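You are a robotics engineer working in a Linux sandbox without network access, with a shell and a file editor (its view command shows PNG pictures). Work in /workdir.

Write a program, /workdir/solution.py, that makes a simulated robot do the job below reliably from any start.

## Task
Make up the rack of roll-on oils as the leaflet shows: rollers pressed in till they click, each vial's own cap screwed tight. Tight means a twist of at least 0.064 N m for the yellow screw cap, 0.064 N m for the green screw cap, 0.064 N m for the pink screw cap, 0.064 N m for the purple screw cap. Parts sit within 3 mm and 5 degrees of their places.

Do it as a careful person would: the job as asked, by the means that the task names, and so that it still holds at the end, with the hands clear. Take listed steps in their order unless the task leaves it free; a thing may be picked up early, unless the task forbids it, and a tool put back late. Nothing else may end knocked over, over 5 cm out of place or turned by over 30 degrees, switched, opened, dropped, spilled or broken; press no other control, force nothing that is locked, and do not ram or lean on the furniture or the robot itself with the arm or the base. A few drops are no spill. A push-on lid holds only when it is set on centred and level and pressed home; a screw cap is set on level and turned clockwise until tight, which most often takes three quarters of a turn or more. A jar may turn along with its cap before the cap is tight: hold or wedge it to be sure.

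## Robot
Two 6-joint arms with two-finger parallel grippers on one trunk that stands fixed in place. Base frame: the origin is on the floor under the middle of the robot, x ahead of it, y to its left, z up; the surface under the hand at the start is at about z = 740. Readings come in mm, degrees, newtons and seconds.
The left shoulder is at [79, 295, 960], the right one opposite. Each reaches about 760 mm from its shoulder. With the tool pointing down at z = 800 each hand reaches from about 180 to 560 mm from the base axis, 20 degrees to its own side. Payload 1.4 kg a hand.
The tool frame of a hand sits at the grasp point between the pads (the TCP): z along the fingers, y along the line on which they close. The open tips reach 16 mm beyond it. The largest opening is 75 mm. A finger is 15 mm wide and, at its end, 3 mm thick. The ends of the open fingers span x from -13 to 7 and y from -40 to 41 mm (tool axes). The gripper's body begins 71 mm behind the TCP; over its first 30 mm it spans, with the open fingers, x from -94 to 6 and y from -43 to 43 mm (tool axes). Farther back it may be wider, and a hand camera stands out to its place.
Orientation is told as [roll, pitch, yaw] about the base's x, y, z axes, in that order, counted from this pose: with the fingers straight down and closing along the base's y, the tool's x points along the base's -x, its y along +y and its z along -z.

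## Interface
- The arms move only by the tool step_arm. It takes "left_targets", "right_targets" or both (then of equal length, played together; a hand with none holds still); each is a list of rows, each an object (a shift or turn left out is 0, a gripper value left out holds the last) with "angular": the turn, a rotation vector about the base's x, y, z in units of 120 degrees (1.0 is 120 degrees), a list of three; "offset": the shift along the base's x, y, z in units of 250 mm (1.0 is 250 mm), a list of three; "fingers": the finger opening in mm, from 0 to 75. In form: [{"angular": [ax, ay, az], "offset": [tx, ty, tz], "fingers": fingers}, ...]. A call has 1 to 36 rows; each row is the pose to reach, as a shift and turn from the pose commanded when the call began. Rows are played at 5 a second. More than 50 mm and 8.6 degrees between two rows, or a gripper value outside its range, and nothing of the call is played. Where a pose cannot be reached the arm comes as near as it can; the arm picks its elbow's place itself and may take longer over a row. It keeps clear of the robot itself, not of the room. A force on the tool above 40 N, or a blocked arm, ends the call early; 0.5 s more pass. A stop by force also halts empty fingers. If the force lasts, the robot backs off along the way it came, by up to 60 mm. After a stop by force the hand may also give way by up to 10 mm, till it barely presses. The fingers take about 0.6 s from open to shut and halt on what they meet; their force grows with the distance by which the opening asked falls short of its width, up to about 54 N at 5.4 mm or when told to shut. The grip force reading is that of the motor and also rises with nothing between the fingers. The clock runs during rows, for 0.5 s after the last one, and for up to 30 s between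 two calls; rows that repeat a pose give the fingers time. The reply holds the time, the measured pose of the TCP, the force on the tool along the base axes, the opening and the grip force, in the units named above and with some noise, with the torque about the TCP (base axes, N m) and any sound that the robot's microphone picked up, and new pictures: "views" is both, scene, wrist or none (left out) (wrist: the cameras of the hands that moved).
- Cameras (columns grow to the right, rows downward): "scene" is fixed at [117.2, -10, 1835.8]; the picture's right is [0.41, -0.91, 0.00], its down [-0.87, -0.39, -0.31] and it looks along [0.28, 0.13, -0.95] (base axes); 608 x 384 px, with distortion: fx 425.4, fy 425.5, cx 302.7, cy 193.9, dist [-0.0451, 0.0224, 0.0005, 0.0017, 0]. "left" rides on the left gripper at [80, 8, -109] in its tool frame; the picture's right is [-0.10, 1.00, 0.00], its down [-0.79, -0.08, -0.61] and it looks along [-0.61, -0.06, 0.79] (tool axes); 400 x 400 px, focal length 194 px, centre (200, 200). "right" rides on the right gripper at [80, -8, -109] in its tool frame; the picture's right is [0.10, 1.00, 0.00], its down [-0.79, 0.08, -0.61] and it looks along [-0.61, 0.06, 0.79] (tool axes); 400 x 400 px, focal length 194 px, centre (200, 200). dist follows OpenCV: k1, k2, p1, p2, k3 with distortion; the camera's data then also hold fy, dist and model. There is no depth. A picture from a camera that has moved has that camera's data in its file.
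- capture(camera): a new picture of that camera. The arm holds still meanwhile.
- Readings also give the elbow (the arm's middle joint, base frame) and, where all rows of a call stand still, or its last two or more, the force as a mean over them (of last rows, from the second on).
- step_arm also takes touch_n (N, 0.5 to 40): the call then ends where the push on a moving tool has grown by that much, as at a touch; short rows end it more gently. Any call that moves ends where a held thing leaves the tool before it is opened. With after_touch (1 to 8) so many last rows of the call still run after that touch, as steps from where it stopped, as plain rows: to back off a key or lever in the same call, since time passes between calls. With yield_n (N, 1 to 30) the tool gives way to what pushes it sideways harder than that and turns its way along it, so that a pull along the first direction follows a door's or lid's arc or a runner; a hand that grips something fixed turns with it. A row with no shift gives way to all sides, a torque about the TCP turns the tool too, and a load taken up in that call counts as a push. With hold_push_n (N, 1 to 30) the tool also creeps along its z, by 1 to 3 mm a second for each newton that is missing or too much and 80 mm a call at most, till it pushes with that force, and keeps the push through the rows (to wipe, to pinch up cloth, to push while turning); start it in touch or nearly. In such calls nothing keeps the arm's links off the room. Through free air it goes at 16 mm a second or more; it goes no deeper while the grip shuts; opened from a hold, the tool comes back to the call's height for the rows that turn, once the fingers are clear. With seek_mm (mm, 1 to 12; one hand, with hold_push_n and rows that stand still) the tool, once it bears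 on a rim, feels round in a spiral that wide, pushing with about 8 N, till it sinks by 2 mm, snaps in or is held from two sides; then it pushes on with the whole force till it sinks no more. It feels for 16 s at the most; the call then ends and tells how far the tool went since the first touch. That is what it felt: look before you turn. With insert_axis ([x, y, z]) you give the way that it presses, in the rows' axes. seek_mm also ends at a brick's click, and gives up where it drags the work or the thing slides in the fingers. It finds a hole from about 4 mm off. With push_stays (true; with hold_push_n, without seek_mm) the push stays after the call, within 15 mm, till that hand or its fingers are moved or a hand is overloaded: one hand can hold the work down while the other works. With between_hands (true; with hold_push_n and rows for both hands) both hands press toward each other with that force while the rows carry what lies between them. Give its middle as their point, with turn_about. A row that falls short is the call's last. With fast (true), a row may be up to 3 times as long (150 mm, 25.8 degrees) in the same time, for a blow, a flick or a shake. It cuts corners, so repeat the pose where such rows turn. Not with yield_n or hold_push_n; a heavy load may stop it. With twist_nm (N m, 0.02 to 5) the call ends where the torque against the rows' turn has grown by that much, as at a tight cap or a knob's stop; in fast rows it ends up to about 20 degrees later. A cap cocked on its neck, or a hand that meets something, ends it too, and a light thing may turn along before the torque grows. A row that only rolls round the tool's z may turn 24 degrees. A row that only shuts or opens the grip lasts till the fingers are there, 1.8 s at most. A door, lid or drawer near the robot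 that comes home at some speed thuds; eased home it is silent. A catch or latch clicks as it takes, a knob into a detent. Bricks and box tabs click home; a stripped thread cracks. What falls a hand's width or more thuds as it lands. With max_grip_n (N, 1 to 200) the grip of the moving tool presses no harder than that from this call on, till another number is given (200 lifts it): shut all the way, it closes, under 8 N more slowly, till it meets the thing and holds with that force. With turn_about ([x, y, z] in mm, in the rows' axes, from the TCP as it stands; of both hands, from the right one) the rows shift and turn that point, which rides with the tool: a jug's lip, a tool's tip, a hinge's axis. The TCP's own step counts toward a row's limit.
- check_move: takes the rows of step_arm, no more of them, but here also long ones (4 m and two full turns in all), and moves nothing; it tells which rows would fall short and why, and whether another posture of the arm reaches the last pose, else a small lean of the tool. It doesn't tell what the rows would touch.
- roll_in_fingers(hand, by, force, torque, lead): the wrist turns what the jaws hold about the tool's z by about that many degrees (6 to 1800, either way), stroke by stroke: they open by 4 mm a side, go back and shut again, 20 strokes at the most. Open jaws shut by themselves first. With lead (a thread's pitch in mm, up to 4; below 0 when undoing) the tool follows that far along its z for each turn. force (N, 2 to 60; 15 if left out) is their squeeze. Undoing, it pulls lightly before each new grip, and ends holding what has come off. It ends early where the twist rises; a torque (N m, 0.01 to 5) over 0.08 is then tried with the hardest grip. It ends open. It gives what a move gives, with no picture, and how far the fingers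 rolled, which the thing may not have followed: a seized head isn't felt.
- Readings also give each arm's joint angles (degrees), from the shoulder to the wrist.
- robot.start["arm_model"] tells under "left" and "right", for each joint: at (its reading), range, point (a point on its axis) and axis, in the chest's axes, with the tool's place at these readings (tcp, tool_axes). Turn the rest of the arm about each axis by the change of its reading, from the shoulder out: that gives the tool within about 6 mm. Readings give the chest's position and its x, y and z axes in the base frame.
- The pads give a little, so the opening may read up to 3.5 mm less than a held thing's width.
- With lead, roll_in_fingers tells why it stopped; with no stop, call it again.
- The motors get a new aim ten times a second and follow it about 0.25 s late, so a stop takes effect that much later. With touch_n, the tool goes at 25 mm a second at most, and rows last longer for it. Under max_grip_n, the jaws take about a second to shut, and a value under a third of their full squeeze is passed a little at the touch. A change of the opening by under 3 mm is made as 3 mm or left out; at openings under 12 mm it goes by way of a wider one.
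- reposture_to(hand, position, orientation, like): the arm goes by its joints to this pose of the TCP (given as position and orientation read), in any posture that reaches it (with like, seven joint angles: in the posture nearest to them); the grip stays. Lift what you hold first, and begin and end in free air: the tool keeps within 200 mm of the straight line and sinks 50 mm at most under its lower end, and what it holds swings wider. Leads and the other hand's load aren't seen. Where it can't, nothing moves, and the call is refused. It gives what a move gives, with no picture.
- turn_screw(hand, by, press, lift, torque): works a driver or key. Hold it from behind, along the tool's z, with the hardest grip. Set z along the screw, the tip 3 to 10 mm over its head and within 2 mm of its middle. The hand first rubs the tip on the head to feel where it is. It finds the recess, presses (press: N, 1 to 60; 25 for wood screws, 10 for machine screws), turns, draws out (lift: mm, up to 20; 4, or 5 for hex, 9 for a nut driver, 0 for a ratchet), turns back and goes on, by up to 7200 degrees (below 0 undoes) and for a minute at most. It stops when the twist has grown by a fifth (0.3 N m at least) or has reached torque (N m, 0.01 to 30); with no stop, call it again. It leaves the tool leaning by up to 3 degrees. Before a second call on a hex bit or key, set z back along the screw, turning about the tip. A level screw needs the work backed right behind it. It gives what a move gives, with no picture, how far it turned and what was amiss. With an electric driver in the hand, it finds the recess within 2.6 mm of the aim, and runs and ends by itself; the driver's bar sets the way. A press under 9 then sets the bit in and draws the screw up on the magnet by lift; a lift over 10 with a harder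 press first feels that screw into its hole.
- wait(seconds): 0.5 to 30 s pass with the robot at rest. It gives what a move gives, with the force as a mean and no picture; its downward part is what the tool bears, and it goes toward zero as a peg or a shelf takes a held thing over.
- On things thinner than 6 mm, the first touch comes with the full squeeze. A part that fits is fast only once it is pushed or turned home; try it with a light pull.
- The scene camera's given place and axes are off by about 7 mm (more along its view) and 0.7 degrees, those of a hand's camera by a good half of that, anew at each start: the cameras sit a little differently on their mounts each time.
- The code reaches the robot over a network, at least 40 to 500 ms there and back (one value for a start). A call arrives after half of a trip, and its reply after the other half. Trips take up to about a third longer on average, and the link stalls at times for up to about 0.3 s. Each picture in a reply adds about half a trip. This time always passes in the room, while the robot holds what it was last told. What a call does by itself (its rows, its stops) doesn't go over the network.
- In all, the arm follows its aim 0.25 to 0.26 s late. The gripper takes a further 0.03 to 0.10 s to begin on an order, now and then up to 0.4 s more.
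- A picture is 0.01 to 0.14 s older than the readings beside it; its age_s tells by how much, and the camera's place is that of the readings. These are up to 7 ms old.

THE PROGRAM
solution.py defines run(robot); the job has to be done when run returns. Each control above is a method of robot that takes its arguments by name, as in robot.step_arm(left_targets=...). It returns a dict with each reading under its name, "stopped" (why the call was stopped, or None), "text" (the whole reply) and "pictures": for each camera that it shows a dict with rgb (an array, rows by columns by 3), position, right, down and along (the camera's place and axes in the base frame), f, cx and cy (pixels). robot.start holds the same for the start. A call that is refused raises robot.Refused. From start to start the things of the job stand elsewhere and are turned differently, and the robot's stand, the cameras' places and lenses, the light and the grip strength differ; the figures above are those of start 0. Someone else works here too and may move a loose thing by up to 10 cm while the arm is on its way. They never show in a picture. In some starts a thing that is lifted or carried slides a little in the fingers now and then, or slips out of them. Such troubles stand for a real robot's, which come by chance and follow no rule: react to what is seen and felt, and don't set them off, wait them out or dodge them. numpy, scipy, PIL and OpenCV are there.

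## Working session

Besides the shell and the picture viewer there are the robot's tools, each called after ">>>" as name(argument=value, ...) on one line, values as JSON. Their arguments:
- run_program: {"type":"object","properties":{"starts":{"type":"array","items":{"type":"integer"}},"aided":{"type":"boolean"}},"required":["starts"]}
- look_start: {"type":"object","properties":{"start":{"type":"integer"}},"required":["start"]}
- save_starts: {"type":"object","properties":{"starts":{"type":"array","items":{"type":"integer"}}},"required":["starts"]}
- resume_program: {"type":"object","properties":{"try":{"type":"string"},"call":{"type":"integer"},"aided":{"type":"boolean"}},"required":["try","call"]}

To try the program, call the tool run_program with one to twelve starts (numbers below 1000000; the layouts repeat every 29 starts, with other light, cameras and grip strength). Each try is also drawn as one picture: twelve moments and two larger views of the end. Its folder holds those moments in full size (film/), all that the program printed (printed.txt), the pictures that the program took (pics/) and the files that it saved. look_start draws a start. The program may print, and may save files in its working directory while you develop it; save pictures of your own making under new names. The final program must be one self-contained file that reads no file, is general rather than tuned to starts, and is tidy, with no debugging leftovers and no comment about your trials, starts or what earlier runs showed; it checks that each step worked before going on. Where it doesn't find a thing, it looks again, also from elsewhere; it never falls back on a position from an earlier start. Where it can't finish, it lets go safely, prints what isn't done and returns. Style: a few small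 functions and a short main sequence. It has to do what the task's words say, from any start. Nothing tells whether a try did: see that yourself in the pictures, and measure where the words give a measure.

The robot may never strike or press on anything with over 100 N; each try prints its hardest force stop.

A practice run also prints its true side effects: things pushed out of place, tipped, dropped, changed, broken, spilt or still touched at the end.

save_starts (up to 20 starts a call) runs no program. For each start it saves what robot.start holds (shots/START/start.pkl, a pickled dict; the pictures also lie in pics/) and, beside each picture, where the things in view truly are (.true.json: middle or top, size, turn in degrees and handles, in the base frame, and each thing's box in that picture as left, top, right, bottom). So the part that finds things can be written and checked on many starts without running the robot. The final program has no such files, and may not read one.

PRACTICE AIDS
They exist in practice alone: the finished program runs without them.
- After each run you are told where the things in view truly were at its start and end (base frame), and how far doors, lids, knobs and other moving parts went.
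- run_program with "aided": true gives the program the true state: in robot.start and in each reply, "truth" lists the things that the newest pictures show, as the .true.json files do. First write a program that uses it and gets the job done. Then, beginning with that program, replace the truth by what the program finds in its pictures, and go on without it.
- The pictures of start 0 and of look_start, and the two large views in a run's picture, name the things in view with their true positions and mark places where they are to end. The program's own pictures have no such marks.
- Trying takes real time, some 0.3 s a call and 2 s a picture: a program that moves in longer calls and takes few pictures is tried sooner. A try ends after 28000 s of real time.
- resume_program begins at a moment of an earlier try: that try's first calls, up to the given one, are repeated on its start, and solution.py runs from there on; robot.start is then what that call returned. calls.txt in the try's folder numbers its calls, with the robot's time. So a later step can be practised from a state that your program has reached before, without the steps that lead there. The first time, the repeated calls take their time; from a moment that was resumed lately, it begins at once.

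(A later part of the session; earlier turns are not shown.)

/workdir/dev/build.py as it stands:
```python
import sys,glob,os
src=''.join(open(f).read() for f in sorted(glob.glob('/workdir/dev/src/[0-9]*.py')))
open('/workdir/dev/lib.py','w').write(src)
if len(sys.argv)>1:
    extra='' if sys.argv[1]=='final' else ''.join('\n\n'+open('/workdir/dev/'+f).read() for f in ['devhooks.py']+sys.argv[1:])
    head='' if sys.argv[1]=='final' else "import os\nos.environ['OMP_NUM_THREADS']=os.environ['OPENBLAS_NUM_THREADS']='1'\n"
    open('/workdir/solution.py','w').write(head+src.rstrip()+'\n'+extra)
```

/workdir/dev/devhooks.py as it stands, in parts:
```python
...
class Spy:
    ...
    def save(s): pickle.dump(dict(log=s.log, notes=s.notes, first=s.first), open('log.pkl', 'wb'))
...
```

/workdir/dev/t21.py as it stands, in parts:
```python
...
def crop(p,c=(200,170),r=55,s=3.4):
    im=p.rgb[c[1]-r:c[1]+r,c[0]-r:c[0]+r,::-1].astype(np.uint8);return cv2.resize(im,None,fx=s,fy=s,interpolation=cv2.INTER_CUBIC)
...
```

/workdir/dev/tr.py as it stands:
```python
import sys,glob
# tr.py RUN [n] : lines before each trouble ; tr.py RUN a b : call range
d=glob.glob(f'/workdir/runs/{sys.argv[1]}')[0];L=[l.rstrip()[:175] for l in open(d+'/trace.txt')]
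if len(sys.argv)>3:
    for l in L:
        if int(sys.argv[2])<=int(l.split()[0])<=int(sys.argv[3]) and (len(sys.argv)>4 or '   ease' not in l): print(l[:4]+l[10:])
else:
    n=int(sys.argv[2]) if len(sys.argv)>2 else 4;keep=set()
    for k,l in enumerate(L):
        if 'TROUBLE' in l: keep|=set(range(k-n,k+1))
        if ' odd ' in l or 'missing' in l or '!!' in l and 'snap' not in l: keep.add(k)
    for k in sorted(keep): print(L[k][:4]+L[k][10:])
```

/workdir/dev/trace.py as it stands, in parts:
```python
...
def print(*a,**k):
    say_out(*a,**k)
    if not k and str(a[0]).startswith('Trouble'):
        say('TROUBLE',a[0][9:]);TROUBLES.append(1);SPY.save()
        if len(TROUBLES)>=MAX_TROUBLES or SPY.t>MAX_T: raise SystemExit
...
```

```bash
cd /workdir/dev; python3 build.py final; wc /workdir/solution.py; grep -n "print(\|open(\|truth\|imwrite\|pickle\|start [0-9]\|trial\|debug" /workdir/solution.py; python3 -m pyflakes /workdir/solution.py 2>&1 | head
```

```text
 1955 12346 99412 /workdir/solution.py
1939:            print(f'Trouble: {trouble}.')
1955:    print('Not done: ' + '; '.join(undone) + '.' if undone else 'The rack is made up.')
python3.13: No module named pyflakes
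```

```bash
cd /workdir/dev; python3 tr.py 043_start3025 2>&1 | cut -c1-200 | grep -n -i -B6 -A6 "did not close" | head -50
```

```text
1- 253   locate roller [631. 180. 760.] T0 | true T0 err [-7.9  1.2  9. ] q 0.27
2- 255     ease [623.5 181.6 775.2] off [0.2 1.  2. ] [ 0.1 -0.2 -0. ]
3- 256     ease [623.5 181.6 773.1] off [-1.4  1.4 -1.9] [ 0.1  0.1 -0.1]
4- 257   pick opening 0.0
5: 257 TROUBLE the fingers did not close on the roller.
```

```bash
cd /workdir/dev; cat src/80_*.py
```

```text
# ---------------------------------------------------------------- the steps of the leaflet

THREAD_TURN, THREAD_PITCH, TIGHT_LAG = 540, 3.0, 0.75
FOOTING, TRIES = 18, 7


def in_rack(bench, kind, colour):
    """Whether a kind of part is over a colour's dot. One that is missing from the table may have dropped in there."""
    missing = [part for part in bench.room.loose(kind) if part.pose is None and part.colour in (colour, 'white')]
    if missing and not bench.room.over(colour, kind):
        bench.review(missing[0], seat_of(kind, colour))
    return bool(bench.room.over(colour, kind))


def choose(room, kind, colour):
    """The loose part for a colour's place; of the rollers, the one nearest to the robot."""
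    found = [part for part in room.loose(kind) if part.pose is not None and part.colour in (colour, 'white')]
    if not found:
        raise Trouble(f'no {kind} for the {colour} place is in sight')
    return min(found, key=lambda part: part.middle[0])


def steady_base(bench):
    """Sets the base farther onto the board if it juts out so far that a press on a vial would tip it."""
    room, base = bench.room, bench.room.box_part('base')
    if room.footing(base.pose) > FOOTING:
        return
    moves = combinations(range(-40, 41, 5), range(-40, 41, 5), range(-15, 16, 5))
    places = np.array([shift(x, y) @ base.pose @ turn(z=angle) for x, y, angle in moves])
    costs = (np.linalg.norm(moves * (1, 1, 2), axis=1) + 9 * np.maximum(FOOTING + 12 - room.footing(places), 0)
             + 9 * np.maximum(20 - room.gaps(places, base.skin(), ('base',))[1], 0))
    place = places[np.argmin(costs)]
    bench.fetch(base, inverse(bench.calibration.box('base')) @ place, ())
    bench.put_down(bench.tool_at(place))
    bench.survey()
    if room.footing(room.box_part('base').pose) <= FOOTING:
        raise Trouble('the base still juts out over the board')


def corner_first(plate, corner):
    """The plate's poses on its way in: one corner dips into the base and finds its walls, then the rest follows."""
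    x, y = corner
    tilt = about((x * BOXES['plate'][0], y * BOXES['plate'][1], 0), turn(x=-8 * y) @ turn(y=1.3 * x))
    return np.array([plate @ shift(over * x, over * y, z) @ (tilt if tilted else np.eye(4)) for over, z, tilted in
                     ((-4.5, 14, True), (-4.5, 2, True), (4, 2, True), (4, -1, False), (1.5, -3, False))])


def seat_plate(bench):
    calibration, seat = bench.calibration, shift(z=LEDGE_Z)
    arm = bench.fetch(bench.room.box_part('plate'), seat, ('base',))
    hold, corners = bench.load.hold, [(1, 1), (-1, 1), (1, -1), (-1, -1)]
    for count in range(4):
        tool = bench.hover(seat, ('base',), 22)
        ways = [corner_first(tool @ hold, corner) @ inverse(hold) for corner in corners]
        costs = np.array([tool_costs(bench.room, arm.side, way, arm.opening, ('base',)).max() for way in ways])
        way = ways[np.argsort(costs)[count % max(np.isfinite(costs).sum(), 1)]]
        arm.ease(way[0])
        arm.play(shaken(arm.through(way[1:], 1.5, 1.5)))
        if arm.tool[2, 3] - tool[2, 3] < 1.7:
            calibration.plate_seated = True
            return bench.release()
        arm.slide(shift(z=25) @ arm.tool, 4)
    raise Trouble('the plate does not drop into the base')


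def rack_vial(bench, colour):
    if not in_rack(bench, 'vial', colour):
        vial, seat = choose(bench.room, 'vial', colour), seat_of('vial', colour)
        arm = bench.fetch(vial, seat, ('base',))
        if arm.ease(shift(z=-1) @ next(bench.lower_in(seat, ('base',), 35, 18, 6)), 3) > 6:
            bench.load.seat = None
            raise Trouble(f'the {vial.name} does not reach the floor of the base')
        bench.release()
        bench.confirm(arm, vial)


def grip_in_rack(arm, part, force):
    """Shuts the fingers on a part in the rack, and feels whether it is there."""
    arm.grip(0, force, 6)
    if arm.opening < WIDTH[part.kind] - 5.5:
        part.seat = None
    if abs(arm.opening - WIDTH[part.kind] + 1) > 3.5:
        raise Trouble(f'the fingers did not close on the {part.name}')


def has_clicked(heard):
    """Whether the sounds tell that a roller went home and did not pop out again."""
    return max(heard.rfind('snap'), heard.rfind('click')) > heard.rfind('pop')


def press_home(arm, roller, tool):
    """Presses on the roller in the fingers, ever harder, till it clicks; then eases off without pulling at it."""
    point, arm.heard, home = carry(inverse(tool), roller.pose[:3, 3]), '', shift(z=-1) @ tool
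    try:
        for force in (8, 15, 21, 26):
            already = has_clicked(arm.heard)
            arm.press(home, force, point)
            if already:
                break
        arm.press(home, 3.5, point, 6)
    finally:
        roller.clicked = has_clicked(arm.heard)


def press_again(bench, roller, vial):
    """Takes a roller in a vial's neck higher up and presses it home. One that lies askew there is taken off."""
    arm, sweep, pictures = bench.take_hold(roller, 26, vial)
    arm.ease(shift(z=3.5) @ sweep[0], 2)
    grip_in_rack(arm, roller, 35)
    if likeness(roller, pictures, 2) < IN_SEAT['roller']:
        bench.take_back(arm, roller)
        raise Trouble('a roller lies askew on its vial')
    press_home(arm, roller, shift(z=1) @ sweep[0])
    arm.grip(WIDTH['roller'] + SPARE['roller'])
    arm.rise()


def fit_roller(bench, colour):
    seat, vial = seat_of('roller', colour), bench.room.over(colour, 'vial')
    if not in_rack(bench, 'roller', colour):
        roller = choose(bench.room, 'roller', colour)
        arm = bench.fetch(roller, seat, vial)
        for tool in bench.lower_in(seat, vial, 12, 0, 3.6):
            roller.pose = tool @ bench.load.hold
            press_home(arm, roller, tool)
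            if roller.clicked or arm.tool[2, 3] - tool[2, 3] < 2.4:
                break
        bench.release()
    roller, = bench.room.over(colour, 'roller')
    if not roller.clicked:
        press_again(bench, roller, vial)
    if not roller.clicked:
        raise Trouble(f'the roller does not click into the {colour} vial')


def stroke(arm, cap, sweep, force):
    """Grips the cap, bears down so that the vial stays put, and turns. Tells by how much the tool trailed its aim."""
    point, lags = carry(inverse(sweep[0]), cap.pose[:3, 3]), []
    grip_in_rack(arm, cap, 50)
    arm.press(sweep[0], force, point, 6)
    tools = [shift(z=-THREAD_PITCH * k * SWEEP_STEP / 360) @ tool for k, tool in enumerate(sweep)]
    for part in np.array_split(tools[1:], 3):
        arm.play(shaken([bearing_down(arm.calibration, arm.side, tool, force, point) for tool in part], 0.3, 2))
        lags.append(turn_between(part[-1], arm.tool)[2])
    arm.press(tools[-1], 0, point, 6)
    arm.grip(WIDTH['cap'] + SPARE['cap'])
    return np.array(lags)


def screw_cap(bench, colour):
    seat, below = seat_of('cap', colour), bench.room.over(colour)
    if not in_rack(bench, 'cap', colour):
        cap = choose(bench.room, 'cap', colour)
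        arm = bench.fetch(cap, seat, below)
        next(bench.lower_in(seat, below, 25, -1.5, 4.7))
        bench.release()
        bench.confirm(arm, cap)
    cap, = bench.room.over(colour, 'cap')
    arm, sweep, _ = bench.take_hold(cap, 28, below)
    angle = SWEEP_STEP * (len(sweep) - 1)
    for turned in range(0, 2 * THREAD_TURN + 200, angle):
        sunk = shift(z=-THREAD_PITCH * min(turned, THREAD_TURN) / 360) @ sweep
        if turned:
            arm.play(arm.through(sunk[::-1], 20, 7))
            arm.ease(sunk[0])
        lags = stroke(arm, cap, sunk, 28 if turned + angle > THREAD_TURN else 17)
        if turned + angle >= THREAD_TURN + 120 and lags.mean() > TIGHT_LAG:
            break
    else:
        raise Trouble(f'the {cap.name} does not get tight')
    arm.rise()
    bench.confirm(arm, cap)


def persist(bench, step, *details):
    """Does a step; after trouble it lets go, looks the table over and tries again. Tells whether it is done."""
    for bench.failures in range(TRIES):
        try:
            if bench.unsure:
                bench.let_go()
                bench.survey()
            bench.unsure = False
            step(bench, *details)
            return True
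        except bench.mishaps as trouble:
            print(f'Trouble: {trouble}.')
            bench.unsure = True
    return False


def run(robot):
    bench = Bench(robot)
    persist(bench, steady_base)
    colours = COLOURS if persist(bench, seat_plate) else ()
    undone = [] if colours else ['the plate is not in the base, and the rack is empty']
    for step, lack in ((rack_vial, 'is not in the rack'), (fit_roller, 'has no roller clicked in'),
                       (screw_cap, 'is not capped tight')):
        done = [colour for colour in colours if persist(bench, step, colour)]
        undone += [f'the {colour} vial {lack}' for colour in colours if colour not in done]
        colours = done
    bench.retire()
    print('Not done: ' + '; '.join(undone) + '.' if undone else 'The rack is made up.')
```

>>> run_program(starts=[4002,4003,4004,4005,4006,4007,4008,4009,4010,4011,4012,4013], aided=false)

```text
start 4002: the program ran to its end; ended at 1692 s after 699 calls; force stops 0; side effects: none; picture: runs/044_start4002/film.png
truly, at the start (base frame, mm): bamboo base middle [445.0, 180.0, 763.0], turned -90.0 degrees; hole plate middle [545.0, 190.0, 756.0], turned -90.0 degrees; yellow oil vial middle [449.0, 343.0, 786.0], turned 5.0 degrees; green oil vial middle [436.0, 510.0, 786.0], turned 180.0 degrees; pink oil vial middle [560.0, 422.0, 786.0], turned -50.0 degrees; purple oil vial middle [345.0, 548.0, 754.0], turned -92.0 degrees; roller insert middle [614.0, 27.0, 760.0], turned 141.0 degrees; yellow screw cap middle [652.0, -51.0, 753.0], turned -89.0 degrees; roller insert middle [621.0, 168.0, 760.0], turned -127.0 degrees; green screw cap middle [349.0, 7.0, 753.0], turned 92.0 degrees; roller insert middle [614.0, -113.0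, 760.0], turned -22.0 degrees; pink screw cap middle [506.0, -123.0, 763.0], turned 4.0 degrees; roller insert middle [656.0, -164.0, 748.0], turned 71.0 degrees; purple screw cap middle [319.0, -41.0, 754.0], turned 16.0 degrees; oil board middle [505.0, 180.0, 744.0], turned -90.0 degrees; roller block middle [560.0, -48.0, 755.0], turned -90.0 degrees
truly, at the end (base frame, mm): bamboo base middle [448.0, 181.0, 763.0], turned -91.0 degrees; hole plate middle [448.0, 182.0, 778.0], turned -91.0 degrees; yellow oil vial middle [448.0, 267.0, 792.0], turned 169.0 degrees; green oil vial middle [448.0, 211.0, 792.0], turned -38.0 degrees; pink oil vial middle [447.0, 155.0, 792.0], turned 76.0 degrees; purple oil vial middle [446.0, 99.0, 792.0], turned -104.0 degrees; yellow screw cap middle [448.0, 267.0, 833.0], turned 95.0 degrees; green screw cap middle [448.0, 211.0, 833.0], turned 113.0 degrees; pink screw cap middle [447.0, 155.0, 833.0], turned 31.0 degrees; purple screw cap middle [446.0, 99.0, 833.0], turned 16.0 degrees; oil board middle [505.0, 180.0, 744.0], turned -90.0 degrees; roller block middle [560.0, -48.0, 755.0], turned -90.0 degrees
The rack is made up.

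start 4003: the program ran to its end; ended at 1420 s after 630 calls; force stops 0; side effects: none; picture: runs/044_start4003/film.png
truly, at the start (base frame, mm): bamboo base middle [445.0, 30.0, 763.0], turned -90.0 degrees; hole plate middle [569.0, 37.0, 756.0], turned 91.0 degrees; yellow oil vial middle [409.0, 338.0, 786.0], turned 146.0 degrees; green oil vial middle [429.0, 266.0, 786.0], turned 86.0 degrees; pink oil vial middle [498.0, 257.0, 786.0], turned -155.0 degrees; purple oil vial middle [457.0, 184.0, 786.0], turned -178.0 degrees; roller insert middle [566.0, 177.0, 760.0], turned 138.0 degrees; yellow screw cap middle [657.0, -264.0, 753.0], turned -80.0 degrees; roller insert middle [646.0, 35.0, 751.0], turned -116.0 degrees; green screw cap middle [348.0, -157.0, 753.0], turned 101.0 degrees; roller insert middle [509.0, -146.0, 760.0], turned 33.0 degrees; pink screw cap middle [353.0, 164.0, 753.0], turned -96.0 degrees; roller insert middle [503.0, -282.0, 760.0], turned -168.0 degrees; purple screw cap middle [373.0, -331.0, 753.0], turned 143.0 degrees; oil board middle [505.0, 30.0, 744.0], turned -90.0 degrees; roller block middle [560.0, -198.0, 755.0], turned -90.0 degrees
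truly, at the end (base frame, mm): bamboo base middle [446.0, 32.0, 763.0], turned -91.0 degrees; hole plate middle [446.0, 32.0, 778.0], turned 89.0 degrees; yellow oil vial middle [447.0, 116.0, 792.0], turned -64.0 degrees; green oil vial middle [446.0, 60.0, 792.0], turned -107.0 degrees; pink oil vial middle [444.0, 5.0, 792.0], turned -104.0 degrees; purple oil vial middle [443.0, -51.0, 792.0], turned -75.0 degrees; yellow screw cap middle [447.0, 116.0, 833.0], turned 53.0 degrees; green screw cap middle [446.0, 60.0, 833.0], turned -50.0 degrees; pink screw cap middle [444.0, 5.0, 833.0], turned 20.0 degrees; purple screw cap middle [443.0, -51.0, 833.0], turned 137.0 degrees; oil board middle [505.0, 30.0, 744.0], turned -90.0 degrees; roller block middle [560.0, -198.0, 755.0], turned -90.0 degrees
The rack is made up.

start 4004: the program ran to its end; ended at 1456 s after 630 calls; force stops 0; side effects: none; picture: runs/044_start4004/film.png
truly, at the start (base frame, mm): bamboo base middle [445.0, 80.0, 763.0], turned -90.0 degrees; hole plate middle [545.0, 90.0, 756.0], turned -90.0 degrees; yellow oil vial middle [457.0, 285.0, 786.0], turned -123.0 degrees; green oil vial middle [397.0, 307.0, 786.0], turned -122.0 degrees; pink oil vial middle [619.0, 328.0, 786.0], turned -16.0 degrees; purple oil vial middle [390.0, 359.0, 786.0], turned 102.0 degrees; roller insert middle [612.0, 43.0, 760.0], turned 67.0 degrees; yellow screw cap middle [460.0, -177.0, 763.0], turned 11.0 degrees; roller insert middle [648.0, -70.0, 751.0], turned -179.0 degrees; green screw cap middle [659.0, -231.0, 753.0], turned -86.0 degrees; roller insert middle [479.0, -119.0, 760.0], turned -173.0 degrees; pink screw cap middle [506.0, -231.0, 763.0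], turned -34.0 degrees; roller insert middle [640.0, -146.0, 748.0], turned 75.0 degrees; purple screw cap middle [302.0, -128.0, 754.0], turned 56.0 degrees; oil board middle [505.0, 80.0, 744.0], turned -90.0 degrees; roller block middle [560.0, -148.0, 755.0], turned -90.0 degrees
truly, at the end (base frame, mm): bamboo base middle [446.0, 82.0, 763.0], turned -91.0 degrees; hole plate middle [446.0, 83.0, 778.0], turned -91.0 degrees; yellow oil vial middle [447.0, 168.0, 792.0], turned 11.0 degrees; green oil vial middle [446.0, 112.0, 792.0], turned -10.0 degrees; pink oil vial middle [446.0, 55.0, 792.0], turned 125.0 degrees; purple oil vial middle [444.0, 0.0, 792.0], turned -147.0 degrees; yellow screw cap middle [447.0, 168.0, 833.0], turned 48.0 degrees; green screw cap middle [446.0, 112.0, 833.0], turned -43.0 degrees; pink screw cap middle [446.0, 55.0, 833.0], turned -20.0 degrees; purple screw cap middle [444.0, 0.0, 833.0], turned 53.0 degrees; oil board middle [505.0, 80.0, 744.0], turned -90.0 degrees; roller block middle [560.0, -148.0, 755.0], turned -90.0 degrees
Trouble: the roller is no longer where it was.
The rack is made up.

start 4005: the program ran to its end; ended at 1430 s after 613 calls; force stops 0; side effects: none; picture: runs/044_start4005/film.png
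truly, at the start (base frame, mm): bamboo base middle [441.0, 169.0, 763.0], turned 100.0 degrees; hole plate middle [545.0, 190.0, 756.0], turned -90.0 degrees; yellow oil vial middle [342.0, 391.0, 754.0], turned -89.0 degrees; green oil vial middle [456.0, 518.0, 786.0], turned 36.0 degrees; pink oil vial middle [604.0, 452.0, 786.0], turned -60.0 degrees; purple oil vial middle [339.0, 287.0, 754.0], turned 95.0 degrees; roller insert middle [668.0, -8.0, 748.0], turned 37.0 degrees; yellow screw cap middle [652.0, -159.0, 753.0], turned 76.0 degrees; roller insert middle [602.0, 203.0, 760.0], turned 161.0 degrees; green screw cap middle [490.0, 5.0, 763.0], turned -90.0 degrees; roller insert middle [488.0, -128.0, 760.0], turned -176.0 degrees; pink screw cap middle [413.0, 0.0, 763.0], turned -135.0 degrees; roller insert middle [634.0, -97.0, 751.0], turned 94.0 degrees; purple screw cap middle [380.0, -205.0, 754.0], turned 33.0 degrees; oil board middle [505.0, 180.0, 744.0], turned -90.0 degrees
truly, at the end (base frame, mm): bamboo base middle [442.0, 171.0, 763.0], turned 99.0 degrees; hole plate middle [441.0, 171.0, 778.0], turned -81.0 degrees; yellow oil vial middle [455.0, 89.0, 792.0], turned -43.0 degrees; green oil vial middle [445.0, 145.0, 792.0], turned 178.0 degrees; pink oil vial middle [436.0, 200.0, 792.0], turned 68.0 degrees; purple oil vial middle [427.0, 255.0, 792.0], turned 147.0 degrees; yellow screw cap middle [455.0, 89.0, 833.0], turned -159.0 degrees; green screw cap middle [445.0, 145.0, 833.0], turned -75.0 degrees; pink screw cap middle [436.0, 200.0, 833.0], turned -133.0 degrees; purple screw cap middle [427.0, 255.0, 833.0], turned 77.0 degrees; oil board middle [505.0, 180.0, 744.0], turned -90.0 degrees
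The rack is made up.

start 4006: the program ran to its end; ended at 1490 s after 625 calls; force stops 0; side effects: none; picture: runs/044_start4006/film.png
truly, at the start (base frame, mm): bamboo base middle [452.0, 197.0, 763.0], turned 103.0 degrees; hole plate middle [584.0, 273.0, 756.0], turned -86.0 degrees; yellow oil vial middle [339.0, 457.0, 754.0], turned 90.0 degrees; green oil vial middle [436.0, 378.0, 786.0], turned 12.0 degrees; pink oil vial middle [532.0, 548.0, 777.0], turned -10.0 degrees; purple oil vial middle [419.0, 515.0, 786.0], turned 175.0 degrees; roller insert middle [514.0, 10.0, 758.0], turned -137.0 degrees; yellow screw cap middle [521.0, -192.0, 753.0], turned -166.0 degrees; roller insert middle [606.0, -18.0, 760.0], turned 81.0 degrees; green screw cap middle [465.0, -111.0, 763.0], turned 10.0 degrees; roller insert middle [651.0, -47.0, 748.0], turned -113.0 degrees; pink screw cap middle [505.0, -64.0, 763.0], turned -47.0 degrees; roller insert middle [461.0, -43.0, 760.0], turned -81.0 degrees; purple screw cap middle [333.0, -23.0, 754.0], turned -145.0 degrees; oil board middle [505.0, 180.0, 744.0], turned -90.0 degrees; roller block middle [560.0, -48.0, 755.0], turned -90.0 degrees
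truly, at the end (base frame, mm): bamboo base middle [453.0, 199.0, 763.0], turned 102.0 degrees; hole plate middle [453.0, 200.0, 778.0], turned -78.0 degrees; yellow oil vial middle [469.0, 118.0, 792.0], turned -119.0 degrees; green oil vial middle [458.0, 173.0, 792.0], turned 175.0 degrees; pink oil vial middle [446.0, 227.0, 792.0], turned 129.0 degrees; purple oil vial middle [434.0, 282.0, 792.0], turned -33.0 degrees; yellow screw cap middle [469.0, 118.0, 833.0], turned 40.0 degrees; green screw cap middle [458.0, 173.0, 833.0], turned 38.0 degrees; pink screw cap middle [446.0, 227.0, 833.0], turned -20.0 degrees; purple screw cap middle [434.0, 282.0, 833.0], turned -92.0 degrees; oil board middle [505.0, 180.0, 744.0], turned -90.0 degrees; roller block middle [560.0, -48.0, 755.0], turned -90.0 degrees
The rack is made up.

start 4007: the program ran to its end; ended at 1471 s after 624 calls; force stops 0; side effects: none; picture: runs/044_start4007/film.png
truly, at the start (base frame, mm): bamboo base middle [445.0, -20.0, 763.0], turned -90.0 degrees; hole plate middle [545.0, -10.0, 756.0], turned -90.0 degrees; yellow oil vial middle [479.0, 193.0, 786.0], turned -89.0 degrees; green oil vial middle [400.0, 194.0, 786.0], turned -77.0 degrees; pink oil vial middle [554.0, 255.0, 786.0], turned 4.0 degrees; purple oil vial middle [340.0, -32.0, 754.0], turned -90.0 degrees; roller insert middle [644.0, -145.0, 751.0], turned 65.0 degrees; yellow screw cap middle [465.0, -288.0, 763.0], turned 43.0 degrees; roller insert middle [610.0, -114.0, 760.0], turned 89.0 degrees; green screw cap middle [386.0, -196.0, 763.0], turned 113.0 degrees; roller insert middle [591.0, -313.0, 760.0], turned 56.0 degrees; pink screw cap middle [442.0, -195.0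, 763.0], turned 38.0 degrees; roller insert middle [516.0, -199.0, 760.0], turned 78.0 degrees; purple screw cap middle [444.0, -342.0, 763.0], turned 60.0 degrees; roller block middle [560.0, -248.0, 755.0], turned -90.0 degrees; oil board middle [505.0, -20.0, 744.0], turned -90.0 degrees
truly, at the end (base frame, mm): bamboo base middle [446.0, -17.0, 763.0], turned -91.0 degrees; hole plate middle [446.0, -17.0, 778.0], turned -91.0 degrees; yellow oil vial middle [448.0, 68.0, 792.0], turned 81.0 degrees; green oil vial middle [446.0, 12.0, 792.0], turned 97.0 degrees; pink oil vial middle [444.0, -45.0, 792.0], turned 119.0 degrees; purple oil vial middle [443.0, -100.0, 792.0], turned 92.0 degrees; yellow screw cap middle [448.0, 68.0, 833.0], turned 93.0 degrees; green screw cap middle [446.0, 12.0, 833.0], turned 160.0 degrees; roller insert middle [446.0, 12.0, 832.0], turned -62.0 degrees; pink screw cap middle [444.0, -45.0, 833.0], turned 37.0 degrees; purple screw cap middle [443.0, -100.0, 833.0], turned 76.0 degrees; roller block middle [560.0, -248.0, 755.0], turned -90.0 degrees; oil board middle [505.0, -20.0, 744.0], turned -90.0 degrees
Trouble: the plate is no longer where it was.
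Trouble: the right arm was stopped: out of reach.
Trouble: the right arm was stopped: out of reach.
The rack is made up.

start 4008: the program ran to its end; ended at 1590 s after 678 calls; force stops 0; side effects: none; picture: runs/044_start4008/film.png
truly, at the start (base frame, mm): bamboo base middle [395.0, 86.0, 763.0], turned 104.0 degrees; hole plate middle [545.0, -10.0, 756.0], turned -90.0 degrees; yellow oil vial middle [510.0, 157.0, 786.0], turned -78.0 degrees; green oil vial middle [476.0, 245.0, 786.0], turned 12.0 degrees; pink oil vial middle [562.0, 219.0, 786.0], turned 92.0 degrees; purple oil vial middle [427.0, 362.0, 754.0], turned 2.0 degrees; roller insert middle [599.0, -128.0, 760.0], turned 159.0 degrees; yellow screw cap middle [502.0, -329.0, 763.0], turned 45.0 degrees; roller insert middle [602.0, 81.0, 760.0], turned -103.0 degrees; green screw cap middle [552.0, -389.0, 753.0], turned 0.0 degrees; roller insert middle [475.0, -262.0, 760.0], turned 89.0 degrees; pink screw cap middle [651.0, -292.0, 753.0], turned -92.0 degrees; roller insert middle [400.0, -201.0, 760.0], turned 156.0 degrees; purple screw cap middle [288.0, -303.0, 754.0], turned 95.0 degrees; oil board middle [505.0, -20.0, 744.0], turned -90.0 degrees; roller block middle [560.0, -248.0, 755.0], turned -90.0 degrees
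truly, at the end (base frame, mm): bamboo base middle [421.0, 84.0, 763.0], turned 93.0 degrees; hole plate middle [420.0, 84.0, 778.0], turned -87.0 degrees; yellow oil vial middle [425.0, 1.0, 792.0], turned 53.0 degrees; green oil vial middle [422.0, 56.0, 792.0], turned 145.0 degrees; pink oil vial middle [418.0, 113.0, 792.0], turned -87.0 degrees; purple oil vial middle [415.0, 169.0, 792.0], turned 133.0 degrees; yellow screw cap middle [425.0, 1.0, 833.0], turned 81.0 degrees; green screw cap middle [422.0, 56.0, 833.0], turned -176.0 degrees; pink screw cap middle [418.0, 113.0, 833.0], turned 94.0 degrees; purple screw cap middle [415.0, 169.0, 833.0], turned 150.0 degrees; oil board middle [505.0, -20.0, 744.0], turned -90.0 degrees; roller block middle [560.0, -248.0, 755.0], turned -90.0 degrees
Trouble: the yellow cap is no longer where it was.
The rack is made up.

start 4009: the program ran to its end; ended at 1563 s after 624 calls; force stops 0; side effects: none; picture: runs/044_start4009/film.png
truly, at the start (base frame, mm): bamboo base middle [499.0, 82.0, 763.0], turned -91.0 degrees; hole plate middle [599.0, 90.0, 756.0], turned -91.0 degrees; yellow oil vial middle [452.0, 378.0, 786.0], turned 143.0 degrees; green oil vial middle [451.0, 311.0, 786.0], turned 105.0 degrees; pink oil vial middle [678.0, 384.0, 786.0], turned -91.0 degrees; purple oil vial middle [446.0, 255.0, 786.0], turned -144.0 degrees; roller insert middle [664.0, 11.0, 760.0], turned 155.0 degrees; yellow screw cap middle [530.0, -148.0, 763.0], turned -26.0 degrees; roller insert middle [692.0, 125.0, 748.0], turned -48.0 degrees; green screw cap middle [668.0, -207.0, 763.0], turned 111.0 degrees; roller insert middle [545.0, -92.0, 760.0], turned -108.0 degrees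; pink screw cap middle [539.0, -239.0, 763.0], turned -57.0 degrees; roller insert middle [487.0, -69.0, 760.0], turned -127.0 degrees; purple screw cap middle [452.0, -208.0, 763.0], turned 58.0 degrees; oil board middle [559.0, 81.0, 744.0], turned -91.0 degrees
truly, at the end (base frame, mm): bamboo base middle [501.0, 83.0, 763.0], turned -92.0 degrees; hole plate middle [502.0, 83.0, 778.0], turned -92.0 degrees; yellow oil vial middle [504.0, 167.0, 792.0], turned -92.0 degrees; green oil vial middle [502.0, 112.0, 792.0], turned -114.0 degrees; pink oil vial middle [501.0, 56.0, 792.0], turned 12.0 degrees; purple oil vial middle [499.0, 0.0, 792.0], turned 44.0 degrees; yellow screw cap middle [504.0, 167.0, 833.0], turned -21.0 degrees; roller insert middle [499.0, 0.0, 832.0], turned -153.0 degrees; green screw cap middle [502.0, 112.0, 833.0], turned 147.0 degrees; pink screw cap middle [501.0, 56.0, 833.0], turned -58.0 degrees; purple screw cap middle [499.0, 0.0, 833.0], turned 125.0 degrees; oil board middle [559.0, 81.0, 744.0], turned -91.0 degrees
The rack is made up.

start 4010: the program ran to its end; ended at 1347 s after 593 calls; force stops 0; side effects: none; picture: runs/044_start4010/film.png
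truly, at the start (base frame, mm): bamboo base middle [458.0, 70.0, 763.0], turned -92.0 degrees; hole plate middle [558.0, 77.0, 756.0], turned -92.0 degrees; yellow oil vial middle [352.0, 270.0, 754.0], turned 88.0 degrees; green oil vial middle [478.0, 398.0, 786.0], turned -16.0 degrees; pink oil vial middle [623.0, 337.0, 786.0], turned -150.0 degrees; purple oil vial middle [450.0, 322.0, 786.0], turned 147.0 degrees; roller insert middle [529.0, -88.0, 757.0], turned 88.0 degrees; yellow screw cap middle [496.0, -253.0, 763.0], turned -98.0 degrees; roller insert middle [610.0, 42.0, 760.0], turned -89.0 degrees; green screw cap middle [500.0, -139.0, 763.0], turned 26.0 degrees; roller insert middle [397.0, -89.0, 760.0], turned 81.0 degrees; pink screw cap middle [498.0, -82.0, 763.0], turned -120.0 degrees; roller insert middle [470.0, -203.0, 760.0], turned 53.0 degrees; purple screw cap middle [319.0, -165.0, 754.0], turned 178.0 degrees; roller block middle [565.0, -161.0, 755.0], turned -92.0 degrees; oil board middle [518.0, 68.0, 744.0], turned -92.0 degrees
truly, at the end (base frame, mm): bamboo base middle [460.0, 71.0, 763.0], turned -93.0 degrees; hole plate middle [460.0, 72.0, 778.0], turned -93.0 degrees; yellow oil vial middle [464.0, 156.0, 792.0], turned 150.0 degrees; green oil vial middle [461.0, 100.0, 792.0], turned 106.0 degrees; pink oil vial middle [458.0, 44.0, 792.0], turned 6.0 degrees; purple oil vial middle [455.0, -12.0, 792.0], turned -133.0 degrees; yellow screw cap middle [464.0, 156.0, 833.0], turned -44.0 degrees; roller insert middle [455.0, -12.0, 832.0], turned 44.0 degrees; green screw cap middle [461.0, 100.0, 833.0], turned 59.0 degrees; pink screw cap middle [458.0, 44.0, 833.0], turned -106.0 degrees; purple screw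 cap middle [455.0, -12.0, 833.0], turned 116.0 degrees; roller block middle [565.0, -161.0, 755.0], turned -92.0 degrees; oil board middle [518.0, 68.0, 744.0], turned -92.0 degrees
The rack is made up.

start 4011: the program ran to its end; ended at 1319 s after 601 calls; force stops 0; side effects: none; picture: runs/044_start4011/film.png
truly, at the start (base frame, mm): bamboo base middle [445.0, 80.0, 763.0], turned -90.0 degrees; hole plate middle [545.0, 90.0, 756.0], turned -90.0 degrees; yellow oil vial middle [525.0, 260.0, 786.0], turned -90.0 degrees; green oil vial middle [450.0, 298.0, 786.0], turned -166.0 degrees; pink oil vial middle [520.0, 363.0, 786.0], turned -145.0 degrees; purple oil vial middle [412.0, 418.0, 786.0], turned -14.0 degrees; roller insert middle [614.0, 44.0, 760.0], turned 69.0 degrees; yellow screw cap middle [653.0, -215.0, 753.0], turned 93.0 degrees; roller insert middle [637.0, 175.0, 751.0], turned 126.0 degrees; green screw cap middle [447.0, -104.0, 763.0], turned -141.0 degrees; roller insert middle [511.0, -106.0, 760.0], turned -93.0 degrees; pink screw cap middle [514.0, -236.0, 763.0], turned -25.0 degrees; roller insert middle [521.0, -176.0, 757.0], turned 86.0 degrees; purple screw cap middle [301.0, -138.0, 754.0], turned -86.0 degrees; oil board middle [505.0, 80.0, 744.0], turned -90.0 degrees; roller block middle [560.0, -148.0, 755.0], turned -90.0 degrees
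truly, at the end (base frame, mm): bamboo base middle [446.0, 81.0, 763.0], turned -91.0 degrees; hole plate middle [446.0, 82.0, 778.0], turned -91.0 degrees; yellow oil vial middle [447.0, 166.0, 792.0], turned 74.0 degrees; green oil vial middle [446.0, 109.0, 792.0], turned -11.0 degrees; pink oil vial middle [446.0, 54.0, 792.0], turned -27.0 degrees; purple oil vial middle [444.0, -1.0, 792.0], turned 95.0 degrees; yellow screw cap middle [447.0, 166.0, 833.0], turned -168.0 degrees; green screw cap middle [446.0, 109.0, 833.0], turned -117.0 degrees; pink screw cap middle [446.0, 54.0, 833.0], turned -12.0 degrees; purple screw cap middle [444.0, -1.0, 833.0], turned -89.0 degrees; oil board middle [505.0, 80.0, 744.0], turned -90.0 degrees; roller block middle [560.0, -148.0, 755.0], turned -90.0 degrees
Trouble: the left arm was stopped: stopped in row 5 (left hand): the held thing left the tool; the commanded pose is now the measured one.
The rack is made up.

start 4012: the program ran to its end; ended at 1456 s after 588 calls; force stops 0; side effects: none; picture: runs/044_start4012/film.png
truly, at the start (base frame, mm): bamboo base middle [445.0, 180.0, 763.0], turned -90.0 degrees; hole plate middle [586.0, 289.0, 756.0], turned 65.0 degrees; yellow oil vial middle [449.0, 490.0, 786.0], turned 76.0 degrees; green oil vial middle [446.0, 341.0, 786.0], turned 16.0 degrees; pink oil vial middle [596.0, 449.0, 786.0], turned -167.0 degrees; purple oil vial middle [388.0, 384.0, 786.0], turned 110.0 degrees; roller insert middle [634.0, -11.0, 751.0], turned -97.0 degrees; yellow screw cap middle [623.0, -75.0, 763.0], turned -16.0 degrees; roller insert middle [650.0, 48.0, 751.0], turned 174.0 degrees; green screw cap middle [409.0, -6.0, 763.0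], turned -35.0 degrees; roller insert middle [552.0, -157.0, 760.0], turned 111.0 degrees; pink screw cap middle [466.0, -194.0, 753.0], turned -10.0 degrees; roller insert middle [521.0, -17.0, 760.0], turned 2.0 degrees; purple screw cap middle [350.0, -64.0, 754.0], turned -90.0 degrees; oil board middle [505.0, 180.0, 744.0], turned -90.0 degrees; roller block middle [560.0, -48.0, 755.0], turned -90.0 degrees
truly, at the end (base frame, mm): bamboo base middle [447.0, 181.0, 763.0], turned -91.0 degrees; hole plate middle [446.0, 182.0, 778.0], turned 89.0 degrees; green oil vial middle [446.0, 209.0, 792.0], turned 148.0 degrees; pink oil vial middle [445.0, 154.0, 792.0], turned -34.0 degrees; purple oil vial middle [444.0, 98.0, 792.0], turned -135.0 degrees; green screw cap middle [446.0, 209.0, 833.0], turned -37.0 degrees; pink screw cap middle [445.0, 154.0, 833.0], turned 177.0 degrees; purple screw cap middle [444.0, 98.0, 833.0], turned -87.0 degrees; oil board middle [505.0, 180.0, 744.0], turned -90.0 degrees; roller block middle [560.0, -48.0, 755.0], turned -90.0 degrees; oil leaflet middle [777.0, 189.0, 873.0], turned -91.0 degrees
Trouble: the roller is no longer where it was.
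The rack is made up.

start 4013: the program ran to its end; ended at 1584 s after 664 calls; force stops 0; side effects: none; picture: runs/044_start4013/film.png
truly, at the start (base frame, mm): bamboo base middle [445.0, 130.0, 763.0], turned -90.0 degrees; hole plate middle [545.0, 140.0, 756.0], turned -90.0 degrees; yellow oil vial middle [334.0, 246.0, 754.0], turned -93.0 degrees; green oil vial middle [446.0, 462.0, 786.0], turned -114.0 degrees; pink oil vial middle [677.0, 344.0, 754.0], turned -87.0 degrees; purple oil vial middle [387.0, 297.0, 786.0], turned 71.0 degrees; roller insert middle [609.0, 55.0, 760.0], turned 31.0 degrees; yellow screw cap middle [479.0, -88.0, 763.0], turned -7.0 degrees; roller insert middle [534.0, -88.0, 760.0], turned 119.0 degrees; green screw cap middle [490.0, -45.0, 763.0], turned -90.0 degrees; roller insert middle [555.0, -201.0, 760.0], turned 88.0 degrees; pink screw cap middle [613.0, -119.0, 763.0], turned -19.0 degrees; roller insert middle [507.0, -224.0, 748.0], turned 24.0 degrees; purple screw cap middle [408.0, -86.0, 763.0], turned 176.0 degrees; oil board middle [505.0, 130.0, 744.0], turned -90.0 degrees
truly, at the end (base frame, mm): bamboo base middle [447.0, 131.0, 763.0], turned -91.0 degrees; hole plate middle [447.0, 131.0, 778.0], turned -91.0 degrees; yellow oil vial middle [447.0, 216.0, 792.0], turned -10.0 degrees; green oil vial middle [446.0, 160.0, 792.0], turned 30.0 degrees; pink oil vial middle [446.0, 104.0, 792.0], turned -3.0 degrees; purple oil vial middle [446.0, 48.0, 792.0], turned -164.0 degrees; yellow screw cap middle [447.0, 216.0, 833.0], turned 8.0 degrees; green screw cap middle [446.0, 160.0, 833.0], turned -73.0 degrees; pink screw cap middle [446.0, 104.0, 833.0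], turned 10.0 degrees; purple screw cap middle [446.0, 48.0, 833.0], turned 166.0 degrees; oil board middle [505.0, 130.0, 744.0], turned -90.0 degrees
Trouble: the yellow cap is no longer where it was.
The rack is made up.
```

View /workdir/runs/044_start4012/film.png

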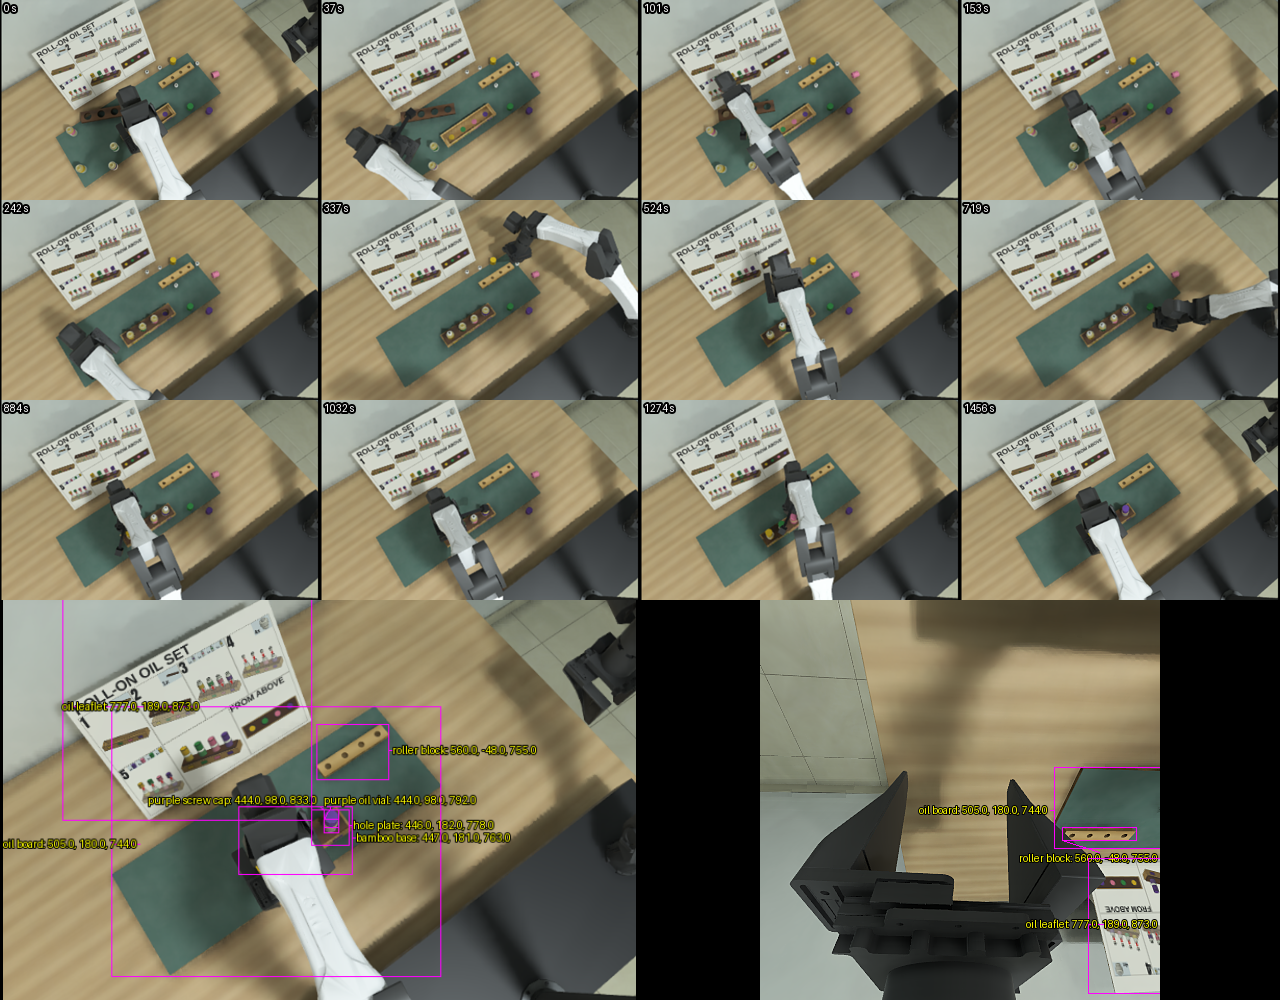

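```bash
cd /workdir; ls runs/044_start4012 runs/044_start4012/film; ls runs/044_start4012/pics | tail -8; tail -12 runs/044_start4012/calls.txt | cut -c1-200
```

```text
runs/044_start4012:
calls.txt
film
film.png
pics
printed.txt
solution.py

runs/044_start4012/film:
00_0s.png
01_37s.png
02_101s.png
03_153s.png
04_242s.png
05_337s.png
06_524s.png
07_719s.png
08_884s.png
09_1032s.png
10_1274s.png
11_1456s.png
603_left.json
603_left.png
605_left.json
605_left.png
607_left.json
607_left.png
646_left.json
646_left.png
577 1423.8 s step_arm
578 1426.8 s step_arm
579 1430.2 s step_arm
580 1433.5 s step_arm
581 1436.9 s step_arm
582 1439.8 s step_arm
583 1441.5 s step_arm
584 1444.2 s step_arm
585 1444.5 s capture
586 1450.6 s step_arm
587 1453.5 s step_arm
588 1456.0 s step_arm
```

```bash
cd /workdir/runs/044_start4012; python3 -c "
from PIL import Image
a=Image.open('pics/646_left.png').convert('RGB').resize((700,700),Image.LANCZOS)
b=Image.open('film/10_1274s.png').convert('RGB'); print(b.size)
w,h=b.size
b=b.crop((int(w*.3),int(h*.45),int(w*.7),int(h*.85))).resize((900,568),Image.LANCZOS)
c=Image.new('RGB',(1600,700)); c.paste(a,(0,0)); c.paste(b,(700,0)); c.save('/workdir/dev/chk.png')"
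```

```text
(640, 400)
```

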